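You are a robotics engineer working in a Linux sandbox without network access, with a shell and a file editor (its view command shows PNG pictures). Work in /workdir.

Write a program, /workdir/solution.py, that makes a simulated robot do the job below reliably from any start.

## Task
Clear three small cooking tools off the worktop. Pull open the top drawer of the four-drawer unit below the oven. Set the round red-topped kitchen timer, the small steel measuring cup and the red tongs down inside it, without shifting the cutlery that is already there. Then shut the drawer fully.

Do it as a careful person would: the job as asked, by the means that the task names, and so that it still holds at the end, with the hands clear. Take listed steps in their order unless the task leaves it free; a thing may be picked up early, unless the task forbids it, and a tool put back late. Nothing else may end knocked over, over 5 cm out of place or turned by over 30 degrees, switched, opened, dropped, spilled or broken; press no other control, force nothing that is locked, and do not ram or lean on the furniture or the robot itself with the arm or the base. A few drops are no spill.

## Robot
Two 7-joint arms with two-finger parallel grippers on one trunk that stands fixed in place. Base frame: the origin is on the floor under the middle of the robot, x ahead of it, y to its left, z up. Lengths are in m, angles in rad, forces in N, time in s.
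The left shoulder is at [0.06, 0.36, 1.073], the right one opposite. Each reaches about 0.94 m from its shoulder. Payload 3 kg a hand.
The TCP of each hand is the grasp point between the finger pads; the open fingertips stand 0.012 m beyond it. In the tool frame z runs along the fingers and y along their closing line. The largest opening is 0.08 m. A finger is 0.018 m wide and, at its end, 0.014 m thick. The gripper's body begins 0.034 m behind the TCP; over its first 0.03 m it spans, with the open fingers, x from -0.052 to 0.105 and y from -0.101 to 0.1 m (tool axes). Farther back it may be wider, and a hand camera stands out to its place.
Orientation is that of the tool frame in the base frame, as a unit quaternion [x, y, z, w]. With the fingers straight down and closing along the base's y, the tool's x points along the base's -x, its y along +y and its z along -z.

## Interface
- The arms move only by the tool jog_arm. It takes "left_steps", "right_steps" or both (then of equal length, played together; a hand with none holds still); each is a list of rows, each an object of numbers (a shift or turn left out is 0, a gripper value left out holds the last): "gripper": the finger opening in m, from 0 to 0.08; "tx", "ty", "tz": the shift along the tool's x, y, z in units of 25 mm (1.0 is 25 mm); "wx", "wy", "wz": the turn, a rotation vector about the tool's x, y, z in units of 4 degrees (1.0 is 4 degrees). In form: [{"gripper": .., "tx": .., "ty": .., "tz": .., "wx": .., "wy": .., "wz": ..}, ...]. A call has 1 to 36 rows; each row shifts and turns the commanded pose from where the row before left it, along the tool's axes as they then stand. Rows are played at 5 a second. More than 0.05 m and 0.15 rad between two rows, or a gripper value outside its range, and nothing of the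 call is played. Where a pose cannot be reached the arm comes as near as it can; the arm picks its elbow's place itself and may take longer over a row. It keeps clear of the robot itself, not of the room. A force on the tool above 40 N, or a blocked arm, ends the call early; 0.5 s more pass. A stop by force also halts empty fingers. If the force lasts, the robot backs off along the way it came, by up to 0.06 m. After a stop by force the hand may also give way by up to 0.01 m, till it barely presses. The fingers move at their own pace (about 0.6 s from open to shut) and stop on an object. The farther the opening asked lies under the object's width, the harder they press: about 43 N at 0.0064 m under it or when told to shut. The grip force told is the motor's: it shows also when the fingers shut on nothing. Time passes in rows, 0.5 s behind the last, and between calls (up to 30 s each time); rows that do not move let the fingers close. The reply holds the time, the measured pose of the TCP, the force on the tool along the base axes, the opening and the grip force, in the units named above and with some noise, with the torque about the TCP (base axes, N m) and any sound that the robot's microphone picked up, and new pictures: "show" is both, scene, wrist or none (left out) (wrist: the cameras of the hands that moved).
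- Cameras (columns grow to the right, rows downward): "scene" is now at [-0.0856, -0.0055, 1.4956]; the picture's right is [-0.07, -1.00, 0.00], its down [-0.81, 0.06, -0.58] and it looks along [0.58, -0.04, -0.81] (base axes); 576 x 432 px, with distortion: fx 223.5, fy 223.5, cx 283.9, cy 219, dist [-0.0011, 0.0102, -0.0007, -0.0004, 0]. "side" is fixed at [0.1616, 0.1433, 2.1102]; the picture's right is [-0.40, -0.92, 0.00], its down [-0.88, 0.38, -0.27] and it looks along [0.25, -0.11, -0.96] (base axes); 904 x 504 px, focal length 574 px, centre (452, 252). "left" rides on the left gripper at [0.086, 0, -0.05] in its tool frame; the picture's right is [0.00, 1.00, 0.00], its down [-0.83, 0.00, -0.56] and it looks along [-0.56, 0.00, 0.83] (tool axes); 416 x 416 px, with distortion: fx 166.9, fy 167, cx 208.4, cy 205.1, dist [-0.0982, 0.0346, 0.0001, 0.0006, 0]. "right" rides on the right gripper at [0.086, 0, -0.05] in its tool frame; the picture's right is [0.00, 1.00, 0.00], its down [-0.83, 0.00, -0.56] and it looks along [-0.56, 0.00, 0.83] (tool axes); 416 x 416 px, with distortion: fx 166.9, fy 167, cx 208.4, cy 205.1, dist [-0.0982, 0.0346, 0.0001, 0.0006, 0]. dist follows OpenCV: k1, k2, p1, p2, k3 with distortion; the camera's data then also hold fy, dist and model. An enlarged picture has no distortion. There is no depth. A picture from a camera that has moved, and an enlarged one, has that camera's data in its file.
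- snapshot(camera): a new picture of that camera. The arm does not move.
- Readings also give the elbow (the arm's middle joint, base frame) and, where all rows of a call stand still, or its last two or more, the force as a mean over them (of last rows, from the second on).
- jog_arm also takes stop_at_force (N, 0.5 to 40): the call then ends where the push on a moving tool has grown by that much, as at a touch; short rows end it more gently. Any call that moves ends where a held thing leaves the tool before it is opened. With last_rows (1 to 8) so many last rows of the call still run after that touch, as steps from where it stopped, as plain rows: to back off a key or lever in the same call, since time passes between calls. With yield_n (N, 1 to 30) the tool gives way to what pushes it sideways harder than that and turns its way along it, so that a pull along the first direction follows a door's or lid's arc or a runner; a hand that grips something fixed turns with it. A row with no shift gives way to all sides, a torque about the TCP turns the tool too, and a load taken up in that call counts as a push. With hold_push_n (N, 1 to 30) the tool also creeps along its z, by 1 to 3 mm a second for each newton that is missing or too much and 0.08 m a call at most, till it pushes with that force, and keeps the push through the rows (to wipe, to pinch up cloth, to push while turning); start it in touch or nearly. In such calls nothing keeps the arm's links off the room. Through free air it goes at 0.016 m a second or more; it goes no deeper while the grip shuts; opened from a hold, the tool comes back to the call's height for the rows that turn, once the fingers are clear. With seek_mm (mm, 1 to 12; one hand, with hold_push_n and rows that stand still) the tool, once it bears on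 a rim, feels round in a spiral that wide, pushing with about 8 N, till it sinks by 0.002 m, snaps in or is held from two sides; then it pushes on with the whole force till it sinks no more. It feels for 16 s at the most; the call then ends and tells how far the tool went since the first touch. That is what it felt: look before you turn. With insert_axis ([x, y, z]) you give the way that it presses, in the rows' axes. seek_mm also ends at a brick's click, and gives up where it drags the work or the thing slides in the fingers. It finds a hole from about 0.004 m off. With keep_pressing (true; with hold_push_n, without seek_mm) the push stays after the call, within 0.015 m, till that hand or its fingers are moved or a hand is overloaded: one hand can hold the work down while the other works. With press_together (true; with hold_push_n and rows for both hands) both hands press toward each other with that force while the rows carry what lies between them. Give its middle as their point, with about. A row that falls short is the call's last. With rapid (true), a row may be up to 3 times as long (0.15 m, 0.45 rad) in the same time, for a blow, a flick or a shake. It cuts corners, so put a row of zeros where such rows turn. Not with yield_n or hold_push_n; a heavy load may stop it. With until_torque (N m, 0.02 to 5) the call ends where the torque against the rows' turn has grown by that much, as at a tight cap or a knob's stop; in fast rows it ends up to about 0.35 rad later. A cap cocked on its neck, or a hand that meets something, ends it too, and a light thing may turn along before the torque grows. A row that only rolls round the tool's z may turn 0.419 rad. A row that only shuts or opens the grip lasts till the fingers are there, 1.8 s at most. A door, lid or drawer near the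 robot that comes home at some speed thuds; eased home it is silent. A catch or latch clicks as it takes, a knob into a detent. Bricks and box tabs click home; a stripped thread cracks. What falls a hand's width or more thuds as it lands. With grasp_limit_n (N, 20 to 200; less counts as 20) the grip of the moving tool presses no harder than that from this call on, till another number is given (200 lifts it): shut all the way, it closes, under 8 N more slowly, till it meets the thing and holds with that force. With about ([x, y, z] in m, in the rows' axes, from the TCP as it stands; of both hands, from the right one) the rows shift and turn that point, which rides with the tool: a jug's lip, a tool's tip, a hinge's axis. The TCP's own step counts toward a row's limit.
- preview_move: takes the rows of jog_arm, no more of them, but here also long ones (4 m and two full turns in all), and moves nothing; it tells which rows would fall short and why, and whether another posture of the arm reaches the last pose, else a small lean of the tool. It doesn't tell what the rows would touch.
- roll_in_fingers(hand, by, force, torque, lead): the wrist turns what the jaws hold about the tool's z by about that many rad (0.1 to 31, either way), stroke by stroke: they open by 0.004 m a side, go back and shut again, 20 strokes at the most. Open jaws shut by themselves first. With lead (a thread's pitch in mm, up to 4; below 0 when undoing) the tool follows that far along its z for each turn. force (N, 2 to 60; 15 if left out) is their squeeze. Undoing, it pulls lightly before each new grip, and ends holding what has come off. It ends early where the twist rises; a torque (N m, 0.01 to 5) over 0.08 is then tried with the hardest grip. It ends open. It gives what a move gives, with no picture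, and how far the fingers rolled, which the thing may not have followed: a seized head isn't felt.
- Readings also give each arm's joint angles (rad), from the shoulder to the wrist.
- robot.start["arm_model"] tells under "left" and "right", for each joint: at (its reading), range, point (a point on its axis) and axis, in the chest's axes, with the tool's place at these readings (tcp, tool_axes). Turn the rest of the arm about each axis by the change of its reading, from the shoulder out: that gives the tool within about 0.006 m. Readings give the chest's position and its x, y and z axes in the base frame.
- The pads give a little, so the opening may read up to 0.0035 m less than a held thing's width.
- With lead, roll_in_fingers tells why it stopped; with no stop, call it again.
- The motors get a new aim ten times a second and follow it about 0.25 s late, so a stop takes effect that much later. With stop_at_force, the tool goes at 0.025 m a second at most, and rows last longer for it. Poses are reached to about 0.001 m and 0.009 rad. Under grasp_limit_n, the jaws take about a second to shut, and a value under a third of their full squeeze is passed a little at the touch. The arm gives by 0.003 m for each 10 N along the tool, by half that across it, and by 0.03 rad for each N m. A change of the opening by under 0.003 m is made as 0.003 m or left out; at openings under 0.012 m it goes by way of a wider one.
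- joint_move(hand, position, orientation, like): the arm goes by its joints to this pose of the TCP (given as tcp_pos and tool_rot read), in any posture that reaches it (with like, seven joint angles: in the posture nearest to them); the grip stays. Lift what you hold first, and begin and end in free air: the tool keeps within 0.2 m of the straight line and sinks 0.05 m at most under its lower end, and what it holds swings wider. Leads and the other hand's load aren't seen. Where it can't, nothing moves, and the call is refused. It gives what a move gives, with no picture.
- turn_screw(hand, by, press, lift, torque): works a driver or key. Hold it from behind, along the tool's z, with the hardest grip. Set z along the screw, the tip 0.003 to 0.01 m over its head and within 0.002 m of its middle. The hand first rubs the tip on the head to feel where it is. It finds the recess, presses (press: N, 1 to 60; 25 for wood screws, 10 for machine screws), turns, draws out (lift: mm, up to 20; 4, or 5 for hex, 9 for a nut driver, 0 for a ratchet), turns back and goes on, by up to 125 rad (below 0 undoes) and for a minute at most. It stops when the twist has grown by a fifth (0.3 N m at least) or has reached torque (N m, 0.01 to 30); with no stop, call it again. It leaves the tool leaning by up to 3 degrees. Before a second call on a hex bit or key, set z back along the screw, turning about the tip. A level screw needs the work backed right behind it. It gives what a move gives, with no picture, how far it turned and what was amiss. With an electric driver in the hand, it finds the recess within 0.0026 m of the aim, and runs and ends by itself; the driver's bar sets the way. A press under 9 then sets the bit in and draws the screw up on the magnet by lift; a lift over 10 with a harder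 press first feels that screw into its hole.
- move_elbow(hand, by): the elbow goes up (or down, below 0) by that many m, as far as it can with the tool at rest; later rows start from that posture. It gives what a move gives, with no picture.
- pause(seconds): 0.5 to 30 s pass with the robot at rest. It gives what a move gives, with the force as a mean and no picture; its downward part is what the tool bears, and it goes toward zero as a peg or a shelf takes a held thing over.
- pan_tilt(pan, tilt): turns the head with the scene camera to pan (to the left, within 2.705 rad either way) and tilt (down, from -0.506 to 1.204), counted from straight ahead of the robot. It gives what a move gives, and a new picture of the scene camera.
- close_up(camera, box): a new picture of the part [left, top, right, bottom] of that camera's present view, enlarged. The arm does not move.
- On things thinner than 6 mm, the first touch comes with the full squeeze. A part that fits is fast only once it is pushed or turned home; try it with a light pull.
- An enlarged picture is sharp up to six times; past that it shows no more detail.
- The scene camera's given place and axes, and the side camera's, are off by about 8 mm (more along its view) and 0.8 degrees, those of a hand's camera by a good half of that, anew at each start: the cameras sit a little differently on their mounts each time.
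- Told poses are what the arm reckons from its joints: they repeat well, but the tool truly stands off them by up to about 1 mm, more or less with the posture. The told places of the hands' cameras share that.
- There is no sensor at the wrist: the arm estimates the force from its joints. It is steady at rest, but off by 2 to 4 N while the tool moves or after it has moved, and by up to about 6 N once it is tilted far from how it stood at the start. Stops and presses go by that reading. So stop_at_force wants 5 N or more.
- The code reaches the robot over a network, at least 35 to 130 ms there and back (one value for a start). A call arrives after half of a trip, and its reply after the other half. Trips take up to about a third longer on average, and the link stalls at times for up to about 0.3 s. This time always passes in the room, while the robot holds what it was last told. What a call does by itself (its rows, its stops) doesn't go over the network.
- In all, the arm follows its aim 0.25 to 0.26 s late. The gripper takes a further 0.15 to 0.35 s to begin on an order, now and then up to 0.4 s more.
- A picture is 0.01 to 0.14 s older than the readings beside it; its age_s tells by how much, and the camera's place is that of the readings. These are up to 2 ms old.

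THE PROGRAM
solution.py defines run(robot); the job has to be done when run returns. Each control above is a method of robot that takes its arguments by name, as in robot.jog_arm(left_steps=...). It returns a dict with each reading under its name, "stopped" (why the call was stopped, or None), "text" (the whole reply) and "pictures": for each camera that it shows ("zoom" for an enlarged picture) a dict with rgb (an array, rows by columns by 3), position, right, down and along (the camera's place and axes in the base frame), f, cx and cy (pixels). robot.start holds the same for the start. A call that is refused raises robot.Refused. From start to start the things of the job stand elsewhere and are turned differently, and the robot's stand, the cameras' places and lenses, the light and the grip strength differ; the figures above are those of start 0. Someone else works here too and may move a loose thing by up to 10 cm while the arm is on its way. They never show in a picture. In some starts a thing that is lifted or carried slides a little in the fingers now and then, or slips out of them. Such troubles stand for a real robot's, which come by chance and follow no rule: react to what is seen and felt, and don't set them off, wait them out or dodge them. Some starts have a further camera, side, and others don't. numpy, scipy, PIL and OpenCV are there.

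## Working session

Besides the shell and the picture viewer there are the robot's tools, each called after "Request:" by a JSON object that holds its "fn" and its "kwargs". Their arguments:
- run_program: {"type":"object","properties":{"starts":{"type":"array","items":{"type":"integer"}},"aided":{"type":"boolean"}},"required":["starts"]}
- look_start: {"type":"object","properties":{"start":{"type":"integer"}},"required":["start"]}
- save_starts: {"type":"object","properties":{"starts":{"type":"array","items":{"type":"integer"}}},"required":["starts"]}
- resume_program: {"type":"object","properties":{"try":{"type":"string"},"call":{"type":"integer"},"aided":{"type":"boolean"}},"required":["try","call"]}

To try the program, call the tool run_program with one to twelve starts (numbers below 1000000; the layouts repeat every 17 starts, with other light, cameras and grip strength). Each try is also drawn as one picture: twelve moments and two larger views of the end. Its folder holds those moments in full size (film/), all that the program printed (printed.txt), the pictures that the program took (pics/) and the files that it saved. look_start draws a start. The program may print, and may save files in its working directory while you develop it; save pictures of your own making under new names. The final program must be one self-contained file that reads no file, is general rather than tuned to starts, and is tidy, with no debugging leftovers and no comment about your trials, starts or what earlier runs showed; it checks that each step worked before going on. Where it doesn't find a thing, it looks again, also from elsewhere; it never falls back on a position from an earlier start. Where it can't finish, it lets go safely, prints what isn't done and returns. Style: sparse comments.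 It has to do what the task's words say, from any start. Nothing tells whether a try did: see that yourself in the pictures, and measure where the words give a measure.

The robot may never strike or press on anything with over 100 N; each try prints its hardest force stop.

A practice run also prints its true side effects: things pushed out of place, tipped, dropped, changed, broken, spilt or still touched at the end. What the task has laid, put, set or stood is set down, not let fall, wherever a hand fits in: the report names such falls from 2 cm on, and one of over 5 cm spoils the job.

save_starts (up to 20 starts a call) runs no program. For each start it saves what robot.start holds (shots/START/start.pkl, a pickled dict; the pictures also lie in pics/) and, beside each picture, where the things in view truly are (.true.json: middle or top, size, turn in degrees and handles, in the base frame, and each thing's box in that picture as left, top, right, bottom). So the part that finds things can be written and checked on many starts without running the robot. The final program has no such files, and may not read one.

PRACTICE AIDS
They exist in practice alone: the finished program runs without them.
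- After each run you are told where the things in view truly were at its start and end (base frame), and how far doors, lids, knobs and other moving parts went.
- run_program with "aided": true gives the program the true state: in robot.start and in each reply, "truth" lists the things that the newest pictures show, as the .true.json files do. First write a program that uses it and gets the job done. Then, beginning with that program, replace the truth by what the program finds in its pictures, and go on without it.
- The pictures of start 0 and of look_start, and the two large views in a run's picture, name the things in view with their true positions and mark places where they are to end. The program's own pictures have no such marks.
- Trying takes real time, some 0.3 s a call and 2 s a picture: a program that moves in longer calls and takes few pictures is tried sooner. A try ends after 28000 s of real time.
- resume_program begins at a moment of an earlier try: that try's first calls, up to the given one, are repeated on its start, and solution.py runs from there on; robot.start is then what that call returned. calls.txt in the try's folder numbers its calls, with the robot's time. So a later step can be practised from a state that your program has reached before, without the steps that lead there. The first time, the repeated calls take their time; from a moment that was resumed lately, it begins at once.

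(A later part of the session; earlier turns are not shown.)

```bash
cd /workdir/dev; cat parts/6_job.py; cat ../runs/013_start5/log.txt
```

```text
class Job:
    def __init__(self, robot):
        self.rig = Rig(robot)
        self.arms = [Arm(self.rig, "left"), Arm(self.rig, "right")]
        self.things = [timer(), cup(), tongs()]
        self.opened = 0.0
        self.contents = None

    def furniture(self, opened):
        return np.vstack([WORKTOP, drawer_solids(opened), bar_solid(opened), SURROUNDINGS])

    def solids(self, opened=None):
        """What an arm has to keep clear of on its way."""
        opened = self.opened if opened is None else opened
        loose = [box(0.03, 0.4, 0.1, 0.9, TOP, TOP + 0.06) if thing.place is None else thing.solids(thing.place)
                 for thing in self.things if not thing.stored]
        inside = box(INNER_FRONT + 0.01 - opened, 0.1, -INNER_HALF, INNER_HALF, FLOOR, FLOOR + 0.06)
        return np.vstack([self.furniture(opened), inside, *loose])

    # Looking

    def fold_arms(self):
        for arm in self.arms:
            arm.grip(0.08)
            arm.move(shifted(arm.at, z=max(0.0, 1.25 - arm.at[2, 3])))
            arm.swing(arm.REST)

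    def park(self, arm):
        arm.travel(arm.REST, self.solids())

    def use(self, arm, joints):
        """Bring one arm to a posture, with the other out of its way."""
        for other in self.arms:
            if other is not arm:
                self.park(other)
        arm.travel(joints, self.solids())

    def head_picture(self, pan, tilt):
        return Picture(self.rig.call("pan_tilt", pan=float(pan), tilt=float(tilt))["pictures"]["scene"], self.rig)

    def find_kitchen(self):
        x, y, turn = grid(spread(0.03, 0.005), spread(1.0, 0.01), np.radians(spread(2, 1)))
        for pan in (0.1, 0.7, -0.6):
            whole = self.head_picture(pan, 0.75)
            unit, _ = max((find_unit(whole, line @ pose(yaw=turn) @ pose(x, y)) for line in find_counter(whole)),
                          key=lambda found: found[1])
            close = self.rig.zoom("scene", whole, apply(unit, box_edges(0, 0, -0.35, 0.35, 0.35, 0.95)))
            unit, score = find_unit(close, unit @ nudges(0.02, 0.03, 2, 11))
            if score > 0.4:
                self.rig.frame = unit
                return
        raise Trouble("the drawer unit was not found")

    def view(self, target, eye, leeway):
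        """Bring a hand's camera near the eye point, facing the target; returns that arm."""
        draws = np.random.default_rng(0).uniform(-1, 1, (6, 20000))
        offsets = draws[:3].T * np.abs(draws[:3].T) * leeway
        poses = tool(0, 0, 0, np.pi * draws[3], 0.15 + 0.45 * draws[4], 0.4 * draws[5])
        poses[:, :3, 3] = eye + offsets - poses[:, :3, :3] @ CAMERA[:3, 3]
        sight = target - eye - offsets
        off = np.arccos((sight * (poses[:, :3, :3] @ SIGHT)).sum(1) / np.linalg.norm(sight, axis=1) * 0.999)
        costs = 2 * off ** 2 + 5 * np.linalg.norm(offsets, axis=1) + 0.5 * (1 + poses[:, 2, 2])
        options = []
        for arm in self.arms:
            some = np.flatnonzero((off < 0.4) & (arm.spare_reach(poses) > 0.012))
            if len(some):
                some = some[np.argsort(costs[some])][np.unique((np.linspace(0, 1, 250) ** 2 * (len(some) - 1)).astype(int))]
                joints, slack = arm.postures(poses[some])
                cost = costs[some] + 0.08 * np.abs(joints - arm.joints).max(1) + 0.25 * (arm.side == "right")
                good = (slack > 0.15) & (arm.free(joints, self.solids()) > 0.04)
                options += [(c, arm, q) for c, q in zip(cost[good], joints[good])]
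        if not options:
            raise Trouble("no hand can get a view of that place")
        _, arm, joints = min(options, key=lambda option: option[0])
        self.use(arm, joints)
        if arm.width < 0.07:
            arm.grip(0.08)
        return arm

    def calibrate(self, arm):
        shots = [self.rig.robot.start["pictures"][arm.side],
                 self.rig.call("snapshot", camera=arm.side)["pictures"][arm.side]]
        mount, score = find_mount([Picture(s, self.rig) for s in shots])
        if score > 0.55:
            arm.mount = mount

    def measure_unit(self):
        """Sharpen the kitchen frame with a hand's camera: first the worktop's edge, then the handles."""
        pictures = []
        for y in (0.6, 0.15):
            arm = self.view(np.array([EDGE, y, UNDER]), np.array([-0.15, y, 1.15]), [0.07, 0.45, 0.05])
            pictures.append(arm.picture(box_edges(-0.1, 0.1, y - 0.2, y + 0.2, UNDER, UNDER)))
        fix, edge = refine_unit(pictures, edge_pairs(np.arange(0, 0.8, 0.01), (0.001, 0.002, 0.004)), 0.045, 0, 3)
        self.rig.frame = self.rig.frame @ fix
        handles = arm.picture(box_edges(0, 0, -0.16, 0.16, 0.6, 0.85))
        fix, bars = refine_unit([handles], bar_end_pairs(), 0, 0.045, 0)
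        self.rig.frame = self.rig.frame @ fix

    def look(self, target, half, height, ahead=0.0):
        """An enlarged picture of the square round the target, from above it."""
        eye = target + [-ahead, 0, height]
        if target[2] < UNDER:
            eye[0] = min(eye[0], -0.12)
        arm = self.view(target, eye, [0.25 if target[2] > UNDER else 0.08, 0.3, 0.04])
        return arm.picture(target + box_edges(-half, half, -half, half, 0, 0))

    def search(self, things):
        """Look over the worktop, and into the drawer if it is open, till the things are found."""
        spots = [(0.15, y, TOP) for y in (0.3, 0.62)] + [(-0.14, y, FLOOR) for y in (0.12, -0.12) if self.opened > AJAR]
        spots += [(0.2, 0.46, TOP), (0.15, 0.05, TOP), (0.15, 0.85, TOP), (0.3, 0.3, TOP), (0.05, 0.65, TOP)]
        for spot in np.array(spots):
            picture = self.look(spot, 0.26, 0.36, 0.04)
            for thing in things:
                place = thing.find(picture, spot, 0.3)
                thing.place = thing.place if place is None else place
                things = [other for other in things if other is not thing or place is None]
            if not things:
                return
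        raise Trouble(f"{' and '.join(thing.name for thing in things)} could not be found")

    def locate(self, thing):
        """Find a thing from close by, where it was last seen or else anywhere."""
        for attempt in range(3):
            if attempt or thing.place is None:
                self.search([thing])
            middle = thing.middle(thing.place)
            picture = self.look(middle, 0.18, 0.25 + 0.03 * attempt)
            place = thing.find(picture, middle, 0.24)
            if place is not None:
                thing.place = place
                return picture
        raise Trouble(f"{thing.name} could not be made out")

    def survey_drawer(self):
        self.contents = Contents(self.opened)
        targets = [np.array([min(0.31 - self.opened, -0.06), y, FLOOR]) for y in (0.12, -0.12)]
        for attempt in range(5):
            if attempt >= len(targets):
                unseen = self.contents.unseen()
                if len(unseen) < 600:
                    break
                targets.append(unseen[np.linalg.norm(unseen - np.median(unseen, 0), axis=1).argmin()])
            x, y, _ = targets[attempt]
            arm = self.view(targets[attempt], np.array([min(x, -0.17), y, 1.13]), [0.06, 0.3, 0.04])
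            self.contents.add(arm.picture(box_edges(INNER_FRONT - self.opened, 0.1, y - 0.14, y + 0.14, FLOOR, FLOOR)))
            print("  unseen", len(self.contents.unseen()))

    # Putting things away

    def carries(self, thing, present, xs, ys, level):
        others = np.vstack([NOTHING, *(other.solids(other.place) for other in present if other is not thing)])
        return [carry for arm in self.arms for carry in
                Planner(arm, thing, self.furniture(self.opened), others, self.contents).carries(xs, ys, level)]

    def carries_in(self, thing, present):
        """Ways into the drawer: onto its bare floor or, with no room there, across the cutlery."""
        xs, ys = (INNER_FRONT - self.opened, INNER_BACK - self.opened), (-INNER_HALF, INNER_HALF)
        pool = self.carries(thing, present, xs, ys, FLOOR)
        if max((carry.merit for carry in pool), default=0) < 1.2:
            for carry in self.carries(thing, present, xs, ys, FLOOR + 0.014):
                carry.merit -= 1.2
                pool.append(carry)
        return pool

    def plan(self, thing):
        """The next carry of this thing, chosen so that the things after it still find room."""
        present = [other for other in self.things if other.place is not None]
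        pools = [self.carries_in(thing, present)]
        if not pools[0]:
            raise Trouble(f"no way was found to carry {thing.name}")
        for later in [other for other in present if not other.stored and other is not thing]:
            pools += filter(None, [self.carries_in(later, [other for other in present if other.stored])])
        carries, merit = best_together(pools)
        print("  plan", [len(p) for p in pools], [(c.arm.side, round(c.merit, 2)) for c in carries], round(merit, 2))
        return carries[0]

    def pick(self, carry):
        arm, hold = carry.arm, carry.thing.place @ carry.grip
        if arm.jog(hold, step=0.01, stop_at_force=8) and distance(arm.at, hold) > 0.006:
            raise Trouble(f"the hand met something on its way to {carry.thing.name}")
        if distance(arm.at, hold) > 0.006 or abs(arm.grip(0) - carry.width) > min(0.005, 0.7 * carry.width):
            raise Trouble(f"the fingers missed {carry.thing.name}")

    def set_down(self, carry):
        arm, tools = carry.arm, carry.path @ carry.grip
        arm.move(tools[0], step=0.012)
        arm.move(*tools[1:-3], step=0.03, turn=0.12)
        arm.move(shifted(tools[-3], z=0.025), step=0.014)
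        arm.move(*tools[-3:-1], step=0.008, stop_at_force=12)
        lowest = shifted(tools[-1], z=FLOOR - 0.003 - carry.path[-1, 2, 3] if carry.path[-1, 2, 3] < UNDER else -0.003)
        if arm.jog(lowest, step=0.003, stop_at_force=6) and distance(arm.at, tools[-1]) > 0.005:
            arm.jog(lowest, step=0.002, stop_at_force=8)
        print("  down", (arm.at - tools[-1])[:3, 3].round(4), arm.width)
        if abs(arm.width - carry.width) > min(0.005, 0.7 * carry.width):
            raise Trouble(f"{carry.thing.name} slipped from the fingers")
        arm.grip(carry.opening)
        arm.move(*carry.away[-2:], step=0.014)

    def let_go(self, arm, opening):
        arm.grip(opening)
        back = backed(arm.at, 0.04)
        arm.jog(back, shifted(back, z=max(1.02 - back[2, 3], 0)), step=0.012, stop_at_force=15)

    def stow(self, thing):
        self.locate(thing)
        carry = self.plan(thing)
        arm = carry.arm
        print("  grip", thing.name, arm.side, carry.grip[:3, 3].round(3), "lean", round(float(np.degrees(np.arcsin(carry.grip[2, 0]))), 0),
              "to", carry.path[-1, :3, 3].round(3), "lift", round(carry.path[0, 2, 3] - TOP, 3))
        self.use(arm, carry.joints)
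        arm.grip(carry.opening)
        if not thing.shows(arm.snapshot()):
            raise Trouble(f"{thing.name} has been moved")
        if not arm.can_go(thing.place @ carry.grip, *carry.path @ carry.grip, carry.away[-1]):
            raise Trouble(f"the arm can't carry {thing.name} that way")
        try:
            self.pick(carry)
            self.set_down(carry)
        except Trouble:
            self.let_go(arm, carry.opening)
            raise
        thing.place = carry.path[-1]
        thing.stored = True
        if not thing.shows(self.look(thing.middle(thing.place), 0.16, 0.3, 0.08)):
            print("NOT SHOWN")

    def do(self):
        self.fold_arms()
        self.find_kitchen()
        for arm in self.arms:
            self.calibrate(arm)
        self.measure_unit()
        self.search(self.things)
        self.slide_by_handle(AJAR)
        self.slide_by_front(self.widest())
        self.survey_drawer()
        for thing in self.things:
            for _ in range(4):
                try:
                    self.stow(thing)
                    break
                except Trouble as trouble:
                    print(f"Trying again: {trouble}.")
        self.slide_by_front(AJAR)
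        self.slide_by_handle(0)
        for arm in self.arms:
            self.park(arm)

    # The drawer

    def slides(self, grips, start, end, back, wrists):
        """Ways for an arm to take the drawer by one of the grips and slide it, best first."""
        stages = [(start, b) for b in np.linspace(back, 0, 4)] + [(d, 0.0) for d in np.linspace(start, end, 7)[1:]]
        stages += [(end, b) for b in np.linspace(0, back, 4)[1:]]
        options = []
        for arm in self.arms:
            paths = np.stack([backed(shifted(grips, x=-d), b) for d, b in stages], 1)
            room = np.min([gap(apply(paths[:, i], PALM), self.solids(d)) for i, (d, _) in enumerate(stages)], 0)
            keep = np.flatnonzero((room > 0.005) & (arm.spare_reach(paths).min(1) > 0.003))
            if not len(keep):
                continue
            joints, slack = arm.postures(paths[keep, 0], wrists)
            along, later = arm.follow(joints, paths[keep, 1:])
            links = np.min([arm.link_gap(along[:, i], self.solids(d)) for i, (d, _) in enumerate(stages[1:])], 0)
            own = arm.stand_gap(paths[keep], 0.05).min(1)
            shares = np.array([np.minimum(slack, later) / 0.45, room[keep] / 0.014, links / 0.07, own / 0.05])
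            merit = np.minimum(shares.min(0), 1) + 0.1 * np.minimum(shares, 1).mean(0) - 0.3 * np.abs(grips[keep, 1, 3])
            options += [(merit[i], arm, joints[i], grips[keep[i]], shares[:, i]) for i in np.flatnonzero(shares.min(0) > 0.15)]
        return sorted(options, key=lambda option: -option[0])

    def slide(self, grips, end, thickness, back, wrists):
        """Take the drawer by one of the grips and slide it till it stands open by end."""
        for _, arm, joints, grip, shares in self.slides(grips, self.opened, end, back, wrists)[:6]:
            self.use(arm, joints)
            hold, goal = shifted(grip, x=-self.opened), shifted(grip, x=-end)
            if arm.can_go(hold, goal, backed(goal, back)):
                break
        else:
            raise Trouble("no hand can slide the drawer")
        arm.grip(thickness + 0.028)
        try:
            arm.move(hold, step=0.01, stop_at_force=15)
            if abs(arm.grip(0) - thickness) > 0.006:
                raise Trouble("the fingers missed the drawer")
            arm.jog(shifted(grip, x=-max(end, 0.02)), step=0.015)
            home = end == 0 and arm.jog(shifted(grip, x=0.012), step=0.002, stop_at_force=12)
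            self.opened = grip[0, 3] - arm.at[0, 3]
            if abs(arm.width - thickness) > 0.006 or abs(self.opened - end) > 0.01 or (end == 0 and not home):
                raise Trouble("the drawer did not slide as far as it should")
        finally:
            arm.grip(thickness + 0.028)
            arm.move(backed(arm.at, back))

    def slide_by_handle(self, end):
        y, tilt, turn, lean = grid([-0.03, 0, 0.03], np.radians([-72, -77, -82, -87]), [-np.pi / 2, np.pi / 2],
                                   np.radians([-45, -35, -25, -15, -5, 5]))
        grips = pose(0.0, y, BAR_HEIGHTS[0], 0, tilt) @ tool(0, 0, 0, turn, lean)
        self.slide(grips, end, 0.013, 0.05, (-2.0, 0.0, 2.0))

    def slide_by_front(self, end):
        y, turn, lean = grid(spread(0.24, 0.04), [-np.pi / 2, np.pi / 2], np.radians([-12, 0]))
        grips = tool((FACE + PANEL_BACK) / 2, y, PANEL_TOP - 0.011, turn, lean)
        self.slide(grips, end, PANEL_BACK - FACE, 0.06, (0.0,))

    def widest(self):
        """How far the drawer can come out before it meets the robot's stand."""
        front = np.vstack([box_edges(*drawer_solids(0)[0, :6], 0.01), box_edges(-0.007, 0.007, -0.1, 0.1, 0.79, 0.805)])
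        steps = np.arange(0, TRAVEL - 0.006, 0.004)
        room = gap(apply(self.rig.frame @ pose(x=-steps), front), np.vstack([ROBOT_TABLE, ROBOT_COLUMNS]))
        return steps[np.minimum.accumulate(room) > 0.009][-1]


def run(robot):
    Job(robot).do()
  0.0 #0   TRUE kitchen timer [0.108 0.303 0.927] yaw -30 tilt 0
  0.0 #0   TRUE measuring cup [0.181 0.602 0.936] yaw -138 tilt 0
  0.0 #0   TRUE tongs [0.228 0.32  0.925] yaw -90 tilt 0
 29.3 #22   find the timer [0.106 0.302 0.91 ] 0.96 1.0
 29.3 #22   find the measuring cup [0.206 0.626 0.91 ] 0.27 1.0
 29.3 #22   find the tongs [0.209 0.451 0.91 ] 0.86 1.0
 35.6 #25   find the measuring cup [0.212 0.631 0.91 ] 0.67 1.0
 96.2 #57   unseen 19598
104.3 #63   unseen 133
108.3 #67   find the timer [0.112 0.303 0.91 ] 0.95 1.0
108.3 #67   plan [60, 60, 60] [('left', np.float64(1.98)), ('left', np.float64(1.98)), ('left', np.float64(1.96))] 5.92
108.3 #67   grip the timer left [0.    0.    0.035] lean -15.0 to [-0.065  0.053  0.76 ] lift 0.035
122.2 #72   shows the timer 0.65 1.0
128.1 #76 Trying again: the hand met something on its way to the timer.
132.1 #79   TRUE kitchen timer [0.148 0.368 0.927] yaw -34 tilt 0
132.1 #80   find the timer [0.146 0.369 0.91 ] 0.94 1.0
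132.1 #80   plan [60, 60, 60] [('left', np.float64(1.98)), ('left', np.float64(1.94)), ('left', np.float64(1.96))] 5.82
132.1 #80   grip the timer left [0.    0.    0.035] lean -15.0 to [-0.068  0.11   0.76 ] lift 0.035
143.9 #84   shows the timer 0.57 1.0
162.2 #92   down [ 0.    -0.001 -0.   ] 0.0615
168.7 #96   TRUE kitchen timer [0.402 0.11  0.778] yaw -2 tilt 0
168.7 #97   shows the timer 0.98 1.0
173.9 #101   find the measuring cup [0.214 0.629 0.91 ] 0.68 1.0
173.9 #101   plan [60, 60] [('left', np.float64(1.82)), ('left', np.float64(1.99))] 3.81
173.9 #101   grip the measuring cup left [0.072 0.    0.05 ] lean 45.0 to [-0.094  0.193  0.76 ] lift 0.085
188.2 #106   shows the measuring cup 0.64 1.0
211.1 #115   down [ 0.    -0.001  0.001] 0.0182
220.5 #121   TRUE measuring cup [0.34  0.17  0.786] yaw -146 tilt 0
220.5 #122   shows the measuring cup 0.26 1.0
224.3 #126   find the tongs [0.212 0.453 0.91 ] 0.89 1.0
224.3 #126   plan [60] [('left', np.float64(1.99))] 1.99
224.3 #126   grip the tongs left [0.09  0.    0.018] lean 0.0 to [-0.158  0.047  0.76 ] lift 0.035
233.7 #130   shows the tongs 0.76 1.0
253.8 #138   down [-0. -0.  0.] 0.013
264.2 #144   TRUE tongs [ 0.361 -0.078  0.775] yaw -76 tilt 0
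264.2 #145   shows the tongs 0.36 1.0
320.1 #173   frame error [-2.152 -0.161] -0.04
320.1 #173   cpu 53
```

Request:
{"fn": "run_program", "kwargs": {"starts": [1,2,3,4,6,7], "aided": true}}

```text
start 1: the program ran to its end; ended at 326 s after 170 calls; force stops 0; side effects: none; picture: runs/014_start1/film.png
truly, at the start (base frame, m): top drawer middle [1.044, 0.104, 0.779], slid to 0.0 (shut 0.0, open 0.475); kitchen timer middle [0.555, 0.383, 0.927], turned 74.0 degrees; measuring cup middle [0.459, 0.585, 0.936], turned 83.0 degrees; tongs middle [0.768, 0.179, 0.925], turned -115.0 degrees; dial middle [0.555, 0.383, 0.958], turned to 0.0 degrees (shut 0.0, open 355.0)
truly, at the end (base frame, m): top drawer middle [1.044, 0.104, 0.779], slid to 0.0 (shut 0.0, open 0.475); kitchen timer middle [1.049, 0.263, 0.778], turned -175.0 degrees; measuring cup middle [1.047, 0.33, 0.786], turned 0.0 degrees; tongs middle [1.194, 0.216, 0.775], turned -83.0 degrees
truly, parts that move: top drawer slides from 0 (shut) to 475 (open) mm: 0 at the start, 0 to 467.2 on the way, 0 at the end; dial turns from 0 (shut) to 355 (open) degrees: 0 at the start, 0 to 0 on the way, 0 at the end; oven door turns from 0 (shut) to 88 (open) degrees: 0 at the start, 0 to 0 on the way, 0 at the end; second drawer slides from 0 (shut) to 475 (open) mm: 0 at the start, 0 to 0 on the way, 0 at the end; third drawer slides from 0 (shut) to 475 (open) mm: 0 at the start, 0 to 0 on the way, 0 at the end; right base cupboard door turns from 0 (shut) to 108 (open) degrees: 0 at the start, 0 to 0 on the way, 0 at the end
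Trying again: the measuring cup has been moved.

start 2: the program ran to its end; ended at 315 s after 166 calls; force stops 0; side effects: none; picture: runs/014_start2/film.png
truly, at the start (base frame, m): top drawer middle [0.973, 0.033, 0.779], slid to 0.0 (shut 0.0, open 0.475); kitchen timer middle [0.585, 0.404, 0.927], turned 96.0 degrees; measuring cup middle [0.577, 0.191, 0.936], turned -157.0 degrees; tongs middle [0.701, 0.107, 0.925], turned -148.0 degrees; dial middle [0.585, 0.404, 0.958], turned to 0.0 degrees (shut 0.0, open 355.0); wooden spatula middle [0.849, 0.41, 0.916], turned 39.0 degrees
truly, at the end (base frame, m): top drawer middle [0.973, 0.033, 0.779], slid to 0.0 (shut 0.0, open 0.475); kitchen timer middle [1.017, 0.17, 0.778], turned 96.0 degrees; measuring cup middle [0.929, 0.217, 0.786], turned -105.0 degrees; tongs middle [1.124, 0.057, 0.775], turned -27.0 degrees
truly, parts that move: top drawer slides from 0 (shut) to 475 (open) mm: 0 at the start, 0 to 461.2 on the way, 0 at the end; dial turns from 0 (shut) to 355 (open) degrees: 0 at the start, 0 to 0 on the way, 0 at the end; oven door turns from 0 (shut) to 88 (open) degrees: 0 at the start, 0 to 0 on the way, 0 at the end; second drawer slides from 0 (shut) to 475 (open) mm: 0 at the start, 0 to 0 on the way, 0 at the end; third drawer slides from 0 (shut) to 475 (open) mm: 0 at the start, 0 to 0 on the way, 0 at the end

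start 3: the program ran to its end; ended at 342 s after 180 calls; force stops 0; side effects: none; picture: runs/014_start3/film.png
truly, at the start (base frame, m): top drawer middle [0.862, -0.215, 0.779], slid to 0.0 (shut 0.0, open 0.475); kitchen timer middle [0.821, 0.142, 0.927], turned 93.0 degrees; measuring cup middle [0.784, 0.281, 0.936], turned -147.0 degrees; tongs middle [0.804, -0.01, 0.925], turned -9.0 degrees; pot holder middle [0.735, -0.335, 0.916]; dial middle [0.821, 0.142, 0.958], turned to 0.0 degrees (shut 0.0, open 355.0)
truly, at the end (base frame, m): top drawer middle [0.861, -0.215, 0.779], slid to 0.0005 (shut 0.0, open 0.475); kitchen timer middle [1.005, -0.134, 0.778], turned 98.0 degrees; measuring cup middle [0.966, -0.055, 0.786], turned -150.0 degrees; tongs middle [0.993, -0.301, 0.775], turned -70.0 degrees
truly, parts that move: top drawer slides from 0 (shut) to 475 (open) mm: 0 at the start, 0 to 461.3 on the way, 0.5 at the end; dial turns from 0 (shut) to 355 (open) degrees: 0 at the start, 0 to 0 on the way, 0 at the end; second drawer slides from 0 (shut) to 475 (open) mm: 0 at the start, 0 to 0 on the way, 0 at the end; third drawer slides from 0 (shut) to 475 (open) mm: 0 at the start, 0 to 0 on the way, 0 at the end; oven door turns from 0 (shut) to 88 (open) degrees: 0 at the start, 0 to 0 on the way, 0 at the end; oven temperature dial turns from 0 (shut) to 250 (open) degrees: 0 at the start, 0 to 0 on the way, 0 at the end; oven mode dial turns from 0 (shut) to 120 (open) degrees: 0 at the start, 0 to 0 on the way, 0 at the end
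Trying again: the hand met something on its way to the tongs.

start 4: the program ran to its end; ended at 294 s after 152 calls; force stops 0; side effects: none; picture: runs/014_start4/film.png
truly, at the start (base frame, m): top drawer middle [0.938, 0.281, 0.779], slid to 0.0 (shut 0.0, open 0.475); kitchen timer middle [0.445, 0.507, 0.927], turned 111.0 degrees; measuring cup middle [0.5, 0.703, 0.936], turned 166.0 degrees; tongs middle [0.602, 0.448, 0.925], turned 76.0 degrees; dial middle [0.445, 0.507, 0.958], turned to 0.0 degrees (shut 0.0, open 355.0)
truly, at the end (base frame, m): top drawer middle [0.938, 0.28, 0.779], slid to 0.0007 (shut 0.0, open 0.475); kitchen timer middle [1.125, 0.334, 0.778], turned -174.0 degrees; measuring cup middle [1.11, 0.253, 0.786], turned 176.0 degrees; tongs middle [0.956, 0.411, 0.775], turned 115.0 degrees
truly, parts that move: top drawer slides from 0 (shut) to 475 (open) mm: 0 at the start, 0 to 469.8 on the way, 0.7 at the end; dial turns from 0 (shut) to 355 (open) degrees: 0 at the start, 0 to 1.4 on the way, 1 at the end; oven door turns from 0 (shut) to 88 (open) degrees: 0 at the start, 0 to 0 on the way, 0 at the end; second drawer slides from 0 (shut) to 475 (open) mm: 0 at the start, 0 to 0 on the way, 0 at the end; third drawer slides from 0 (shut) to 475 (open) mm: 0 at the start, 0 to 0 on the way, 0 at the end; right base cupboard door turns from 0 (shut) to 108 (open) degrees: 0 at the start, 0 to 0 on the way, 0 at the end

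start 6: the program ran to its end; ended at 341 s after 186 calls; force stops 0; side effects: none; picture: runs/014_start6/film.png
truly, at the start (base frame, m): top drawer middle [0.761, 0.316, 0.779], slid to 0.0 (shut 0.0, open 0.475); kitchen timer middle [0.465, 0.474, 0.927], turned -48.0 degrees; measuring cup middle [0.247, 0.688, 0.936], turned -13.0 degrees; tongs middle [0.523, 0.53, 0.925], turned -45.0 degrees; dial middle [0.465, 0.474, 0.958], turned to 0.0 degrees (shut 0.0, open 355.0); pot holder middle [0.757, 0.142, 0.916]
truly, at the end (base frame, m): top drawer middle [0.761, 0.316, 0.779], slid to -0.0 (shut 0.0, open 0.475); kitchen timer middle [0.694, 0.198, 0.778], turned 126.0 degrees; measuring cup middle [0.849, 0.287, 0.786], turned -135.0 degrees; tongs middle [0.69, 0.355, 0.785], turned -44.0 degrees
truly, parts that move: top drawer slides from 0 (shut) to 475 (open) mm: 0 at the start, 0 to 325.3 on the way, -0 at the end; dial turns from 0 (shut) to 355 (open) degrees: 0 at the start, 0 to 0 on the way, 0 at the end; oven door turns from 0 (shut) to 88 (open) degrees: 0 at the start, 0 to 0 on the way, 0 at the end; oven mode dial turns from 0 (shut) to 120 (open) degrees: 0 at the start, 0 to 0 on the way, 0 at the end; oven temperature dial turns from 0 (shut) to 250 (open) degrees: 0 at the start, 0 to 0 on the way, 0 at the end; oven timer dial turns from 0 (shut) to 270 (open) degrees: 0 at the start, 0 to 0 on the way, 0 at the end; second drawer slides from 0 (shut) to 475 (open) mm: 0 at the start, 0 to 0 on the way, 0 at the end; third drawer slides from 0 (shut) to 475 (open) mm: 0 at the start, 0 to 0 on the way, 0 at the end
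Trying again: the left hand was stopped: stopped in row 12 (left hand): the held thing left the tool; the commanded pose is now the measured one.
Trying again: the left hand was stopped: stopped in row 8 (left hand): the held thing left the tool; the commanded pose is now the measured one.

start 7: the program ran to its end; ended at 301 s after 162 calls; force stops 0; side effects: none; picture: runs/014_start7/film.png
truly, at the start (base frame, m): top drawer middle [0.973, 0.174, 0.779], slid to 0.0 (shut 0.0, open 0.475); kitchen timer middle [0.644, 0.351, 0.927], turned -105.0 degrees; measuring cup middle [0.414, 0.538, 0.936], turned 45.0 degrees; tongs middle [0.753, 0.274, 0.925], turned 29.0 degrees; dial middle [0.644, 0.351, 0.958], turned to 0.0 degrees (shut 0.0, open 355.0)
truly, at the end (base frame, m): top drawer middle [0.973, 0.174, 0.779], slid to -0.0 (shut 0.0, open 0.475); kitchen timer middle [1.055, 0.356, 0.778], turned -50.0 degrees; measuring cup middle [0.941, 0.36, 0.786], turned -61.0 degrees; tongs middle [1.126, 0.205, 0.775], turned -26.0 degrees
truly, parts that move: top drawer slides from 0 (shut) to 475 (open) mm: 0 at the start, 0 to 471.3 on the way, -0 at the end; dial turns from 0 (shut) to 355 (open) degrees: 0 at the start, 0 to 0.1 on the way, 0.1 at the end; oven door turns from 0 (shut) to 88 (open) degrees: 0 at the start, 0 to 0 on the way, 0 at the end; second drawer slides from 0 (shut) to 475 (open) mm: 0 at the start, 0 to 0 on the way, 0 at the end; third drawer slides from 0 (shut) to 475 (open) mm: 0 at the start, 0 to 0 on the way, 0 at the end
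```

```bash
cd /workdir/runs; for s in 6 3 1; do echo == $s; cat 014_start$s/log.txt | sed 's/np.float64//g' | cut -c1-170; done
```

```text
== 6
  0.0 #0   TRUE kitchen timer [0.147 0.321 0.927] yaw -93 tilt 0
  0.0 #0   TRUE measuring cup [0.144 0.626 0.936] yaw -58 tilt 0
  0.0 #0   TRUE tongs [0.228 0.32  0.925] yaw -90 tilt 0
 35.5 #25   find the timer [0.146 0.32  0.91 ] 0.92 1.0
 35.5 #25   find the measuring cup [-0.05   0.311  0.91 ] 0.31 0.85
 35.5 #25   find the tongs [0.212 0.452 0.91 ] 0.87 1.0
 42.1 #28   find the measuring cup [0.123 0.659 0.91 ] 0.69 1.0
 90.8 #55   unseen 25395
 93.9 #58   unseen 945
 96.2 #61   unseen 945
 96.2 #63   unseen 945
 96.2 #65   unseen 945
101.9 #69   find the timer [0.147 0.321 0.91 ] 0.94 1.0
101.9 #69   plan [60, 60, 57] [('left', (1.25)), ('left', (1.58)), ('left', (0.59))] 3.36
101.9 #69   grip the timer left [0.   0.   0.04] lean 42.0 to [-0.21  -0.037  0.76 ] lift 0.035
121.5 #73   shows the timer 0.85 1.0
143.6 #82   down [-0.001 -0.001  0.   ] 0.0615
150.8 #86   TRUE kitchen timer [ 0.114 -0.036  0.778] yaw 81 tilt 0
150.8 #87   shows the timer 0.96 1.0
156.3 #91   find the measuring cup [0.123 0.663 0.91 ] 0.68 1.0
156.3 #91   plan [60, 44] [('left', (1.4)), ('left', (0.59))] 2.0
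156.3 #91   grip the measuring cup left [0.072 0.    0.05 ] lean 45.0 to [ 0.007 -0.08   0.76 ] lift 0.035
169.2 #94   shows the measuring cup 0.59 1.0
178.3 #99   STOP stopped in row 12 (left hand): the held thing left the tool; the commanded pose is now the measured one
181.9 #101 Trying again: the left hand was stopped: stopped in row 12 (left hand): the held thing left the tool; the commanded pose is now the measured one.
185.3 #104   TRUE measuring cup [0.084 0.356 0.936] yaw -90 tilt 0
185.3 #105   find the measuring cup [0.355 0.662 0.91 ] 0.26 1.0
189.9 #108   find the measuring cup [0.084 0.398 0.91 ] 0.58 1.0
194.3 #111   find the measuring cup [0.084 0.398 0.91 ] 0.68 1.0
194.3 #111   plan [60, 44] [('left', (1.48)), ('left', (0.59))] 2.07
194.3 #111   grip the measuring cup left [0.092 0.    0.05 ] lean 30.0 to [ 0.005 -0.082  0.76 ] lift 0.035
207.5 #114   shows the measuring cup 0.61 1.0
229.8 #123   down [ 0.    -0.001 -0.001] 0.0186
237.7 #128   TRUE measuring cup [ 0.286 -0.083  0.786] yaw -180 tilt 0
237.7 #129   shows the measuring cup 0.38 0.86
242.1 #133   find the tongs [0.213 0.453 0.91 ] 0.94 1.0
242.1 #133   plan [31] [('left', (0.55))] 0.55
242.1 #133   grip the tongs left [0.09  0.    0.018] lean 15.0 to [-0.206  0.218  0.774] lift 0.035
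250.1 #136   shows the tongs 0.79 0.86
258.4 #141   STOP stopped in row 8 (left hand): the held thing left the tool; the commanded pose is now the measured one
262.8 #143 Trying again: the left hand was stopped: stopped in row 8 (left hand): the held thing left the tool; the commanded pose is now the measured one.
266.0 #146   TRUE tongs [0.141 0.269 0.925] yaw -75 tilt 0
266.0 #147   find the tongs [0.093 0.399 0.91 ] 0.98 1.0
266.0 #147   plan [32] [('left', (0.57))] 0.57
266.0 #147   grip the tongs left [0.15  0.    0.018] lean 15.0 to [-0.119  0.218  0.774] lift 0.035
273.6 #150   shows the tongs 0.91 0.91
292.1 #158   down [-0.    -0.001 -0.003] 0.0108
300.7 #163   TRUE tongs [0.223 0.077 0.785] yaw -89 tilt 6
300.7 #163   CUTLERY MOVED ('teaspoon', -4) [0.029 0.001 0.   ]
300.7 #164   shows the tongs 0.98 1.0
340.8 #186   frame error [-1.15   1.678] -0.02
340.8 #186   cpu 79
== 3
  0.0 #0   TRUE kitchen timer [0.204 0.357 0.927] yaw 93 tilt 0
  0.0 #0   TRUE measuring cup [0.167 0.496 0.936] yaw -147 tilt 0
  0.0 #0   TRUE tongs [0.187 0.205 0.925] yaw -9 tilt 0
 26.8 #22   find the timer [0.202 0.356 0.91 ] 0.97 1.0
 26.8 #22   find the measuring cup [0.203 0.52  0.91 ] 0.62 1.0
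 26.8 #22   find the tongs [0.048 0.213 0.91 ] 0.96 1.0
 76.9 #49   unseen 24778
 82.3 #54   unseen 315
 88.5 #59   find the timer [0.204 0.358 0.91 ] 0.97 1.0
 88.5 #59   plan [102, 64, 120] [('left', (1.93)), ('left', (1.96)), ('right', (1.97))] 5.87
 88.5 #59   grip the timer left [0.    0.    0.035] lean -15.0 to [-0.074  0.083  0.76 ] lift 0.085
111.2 #63   shows the timer 0.74 1.0
131.8 #71   down [ 0. -0. -0.] 0.0615
137.9 #75   TRUE kitchen timer [0.388 0.081 0.778] yaw 98 tilt 0
137.9 #76   shows the timer 0.99 1.0
140.3 #79   find the measuring cup [0.203 0.519 0.91 ] 0.64 1.0
140.3 #79   plan [16, 120] [('left', (1.93)), ('right', (1.97))] 3.91
140.3 #79   grip the measuring cup left [0.072 0.    0.05 ] lean 15.0 to [-0.075  0.183  0.76 ] lift 0.085
163.0 #86   shows the measuring cup 0.65 1.0
184.0 #94   down [-0.    -0.001  0.   ] 0.0173
194.8 #101   TRUE measuring cup [0.35  0.16  0.786] yaw -150 tilt 0
194.8 #102   shows the measuring cup 0.36 1.0
200.7 #107   find the tongs [0.054 0.211 0.91 ] 0.96 1.0
200.7 #107   plan [120] [('right', (1.97))] 1.97
200.7 #107   grip the tongs right [0.09  0.    0.018] lean 0.0 to [-0.141  0.051  0.76 ] lift 0.035
222.4 #115   shows the tongs 0.66 0.81
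230.2 #119 Trying again: the hand met something on its way to the tongs.
242.0 #126   TRUE tongs [0.242 0.22  0.925] yaw -19 tilt 0
242.0 #127   find the tongs [0.108 0.252 0.91 ] 0.85 0.9
242.0 #127   plan [120] [('right', (1.96))] 1.96
242.0 #127   grip the tongs right [0.09  0.    0.018] lean 15.0 to [-0.149  0.038  0.76 ] lift 0.035
260.6 #135   shows the tongs 0.81 0.9
281.3 #144   down [0.    0.001 0.   ] 0.0129
295.7 #152   TRUE tongs [ 0.376 -0.086  0.775] yaw -70 tilt 0
295.7 #153   shows the tongs 0.7 1.0
342.5 #180   frame error [ 0.539 -1.115] 0.08
342.5 #180   cpu 74
== 1
  0.0 #0   TRUE kitchen timer [0.096 0.543 0.927] yaw 29 tilt 0
  0.0 #0   TRUE measuring cup [0.171 0.754 0.936] yaw 38 tilt 0
  0.0 #0   TRUE tongs [0.103 0.248 0.925] yaw -160 tilt 0
 27.5 #22   find the timer [0.096 0.54  0.91 ] 0.85 0.96
 27.5 #22   find the measuring cup [0.013 0.228 0.91 ] 0.27 1.0
 27.5 #22   find the tongs [0.225 0.305 0.91 ] 0.71 1.0
 33.2 #25   find the measuring cup [0.14  0.729 0.91 ] 0.71 1.0
 88.8 #55   unseen 26332
 98.8 #62   unseen 224
106.6 #67   find the timer [0.096 0.544 0.91 ] 0.9 1.0
106.6 #67   plan [49, 60, 106] [('left', (1.9)), ('left', (1.57)), ('right', (1.53))] 5.0
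106.6 #67   grip the timer left [0.    0.    0.035] lean -15.0 to [-0.104  0.11   0.76 ] lift 0.085
123.2 #71   shows the timer 0.8 1.0
145.1 #79   down [-0.  0.  0.] 0.0612
151.5 #83   TRUE kitchen timer [0.361 0.109 0.778] yaw -220 tilt 0
151.5 #84   shows the timer 0.99 1.0
157.2 #88   find the measuring cup [0.141 0.729 0.91 ] 0.67 1.0
157.2 #88   plan [4, 60] [('left', (1.6)), ('right', (1.67))] -6.73
157.2 #88   grip the measuring cup left [0.092 0.    0.05 ] lean -30.0 to [-0.109 -0.018  0.76 ] lift 0.085
175.8 #96   shows the measuring cup 0.2 1.0
175.8 #96 Trying again: the measuring cup has been moved.
179.3 #100   find the measuring cup [0.142 0.731 0.91 ] 0.72 1.0
179.3 #100   plan [5, 60] [('left', (0.9)), ('right', (0.56))] 1.46
179.3 #100   grip the measuring cup left [-0.026 -0.026  0.043] lean 0.0 to [-0.084  0.191  0.76 ] lift 0.085
188.0 #103   shows the measuring cup 0.67 1.0
212.2 #113   down [-0.    -0.     0.005] 0.0046
219.7 #118   TRUE measuring cup [0.405 0.157 0.786] yaw -51 tilt 0
219.7 #119   shows the measuring cup 0.39 1.0
221.7 #122   find the tongs [0.227 0.308 0.91 ] 0.94 1.0
221.7 #122   plan [136] [('right', (1.05))] 1.05
221.7 #122   grip the tongs right [ 0.16  -0.022  0.018] lean -15.0 to [0.036 0.088 0.76 ] lift 0.035
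245.6 #130   shows the tongs 0.71 0.8
266.9 #138   down [0.    0.    0.001] 0.0037
274.4 #143   TRUE tongs [ 0.43  -0.027  0.775] yaw -128 tilt 0
274.4 #144   shows the tongs 0.97 1.0
325.9 #170   frame error [-1.668 -1.392] -0.04
325.9 #170   cpu 64
```

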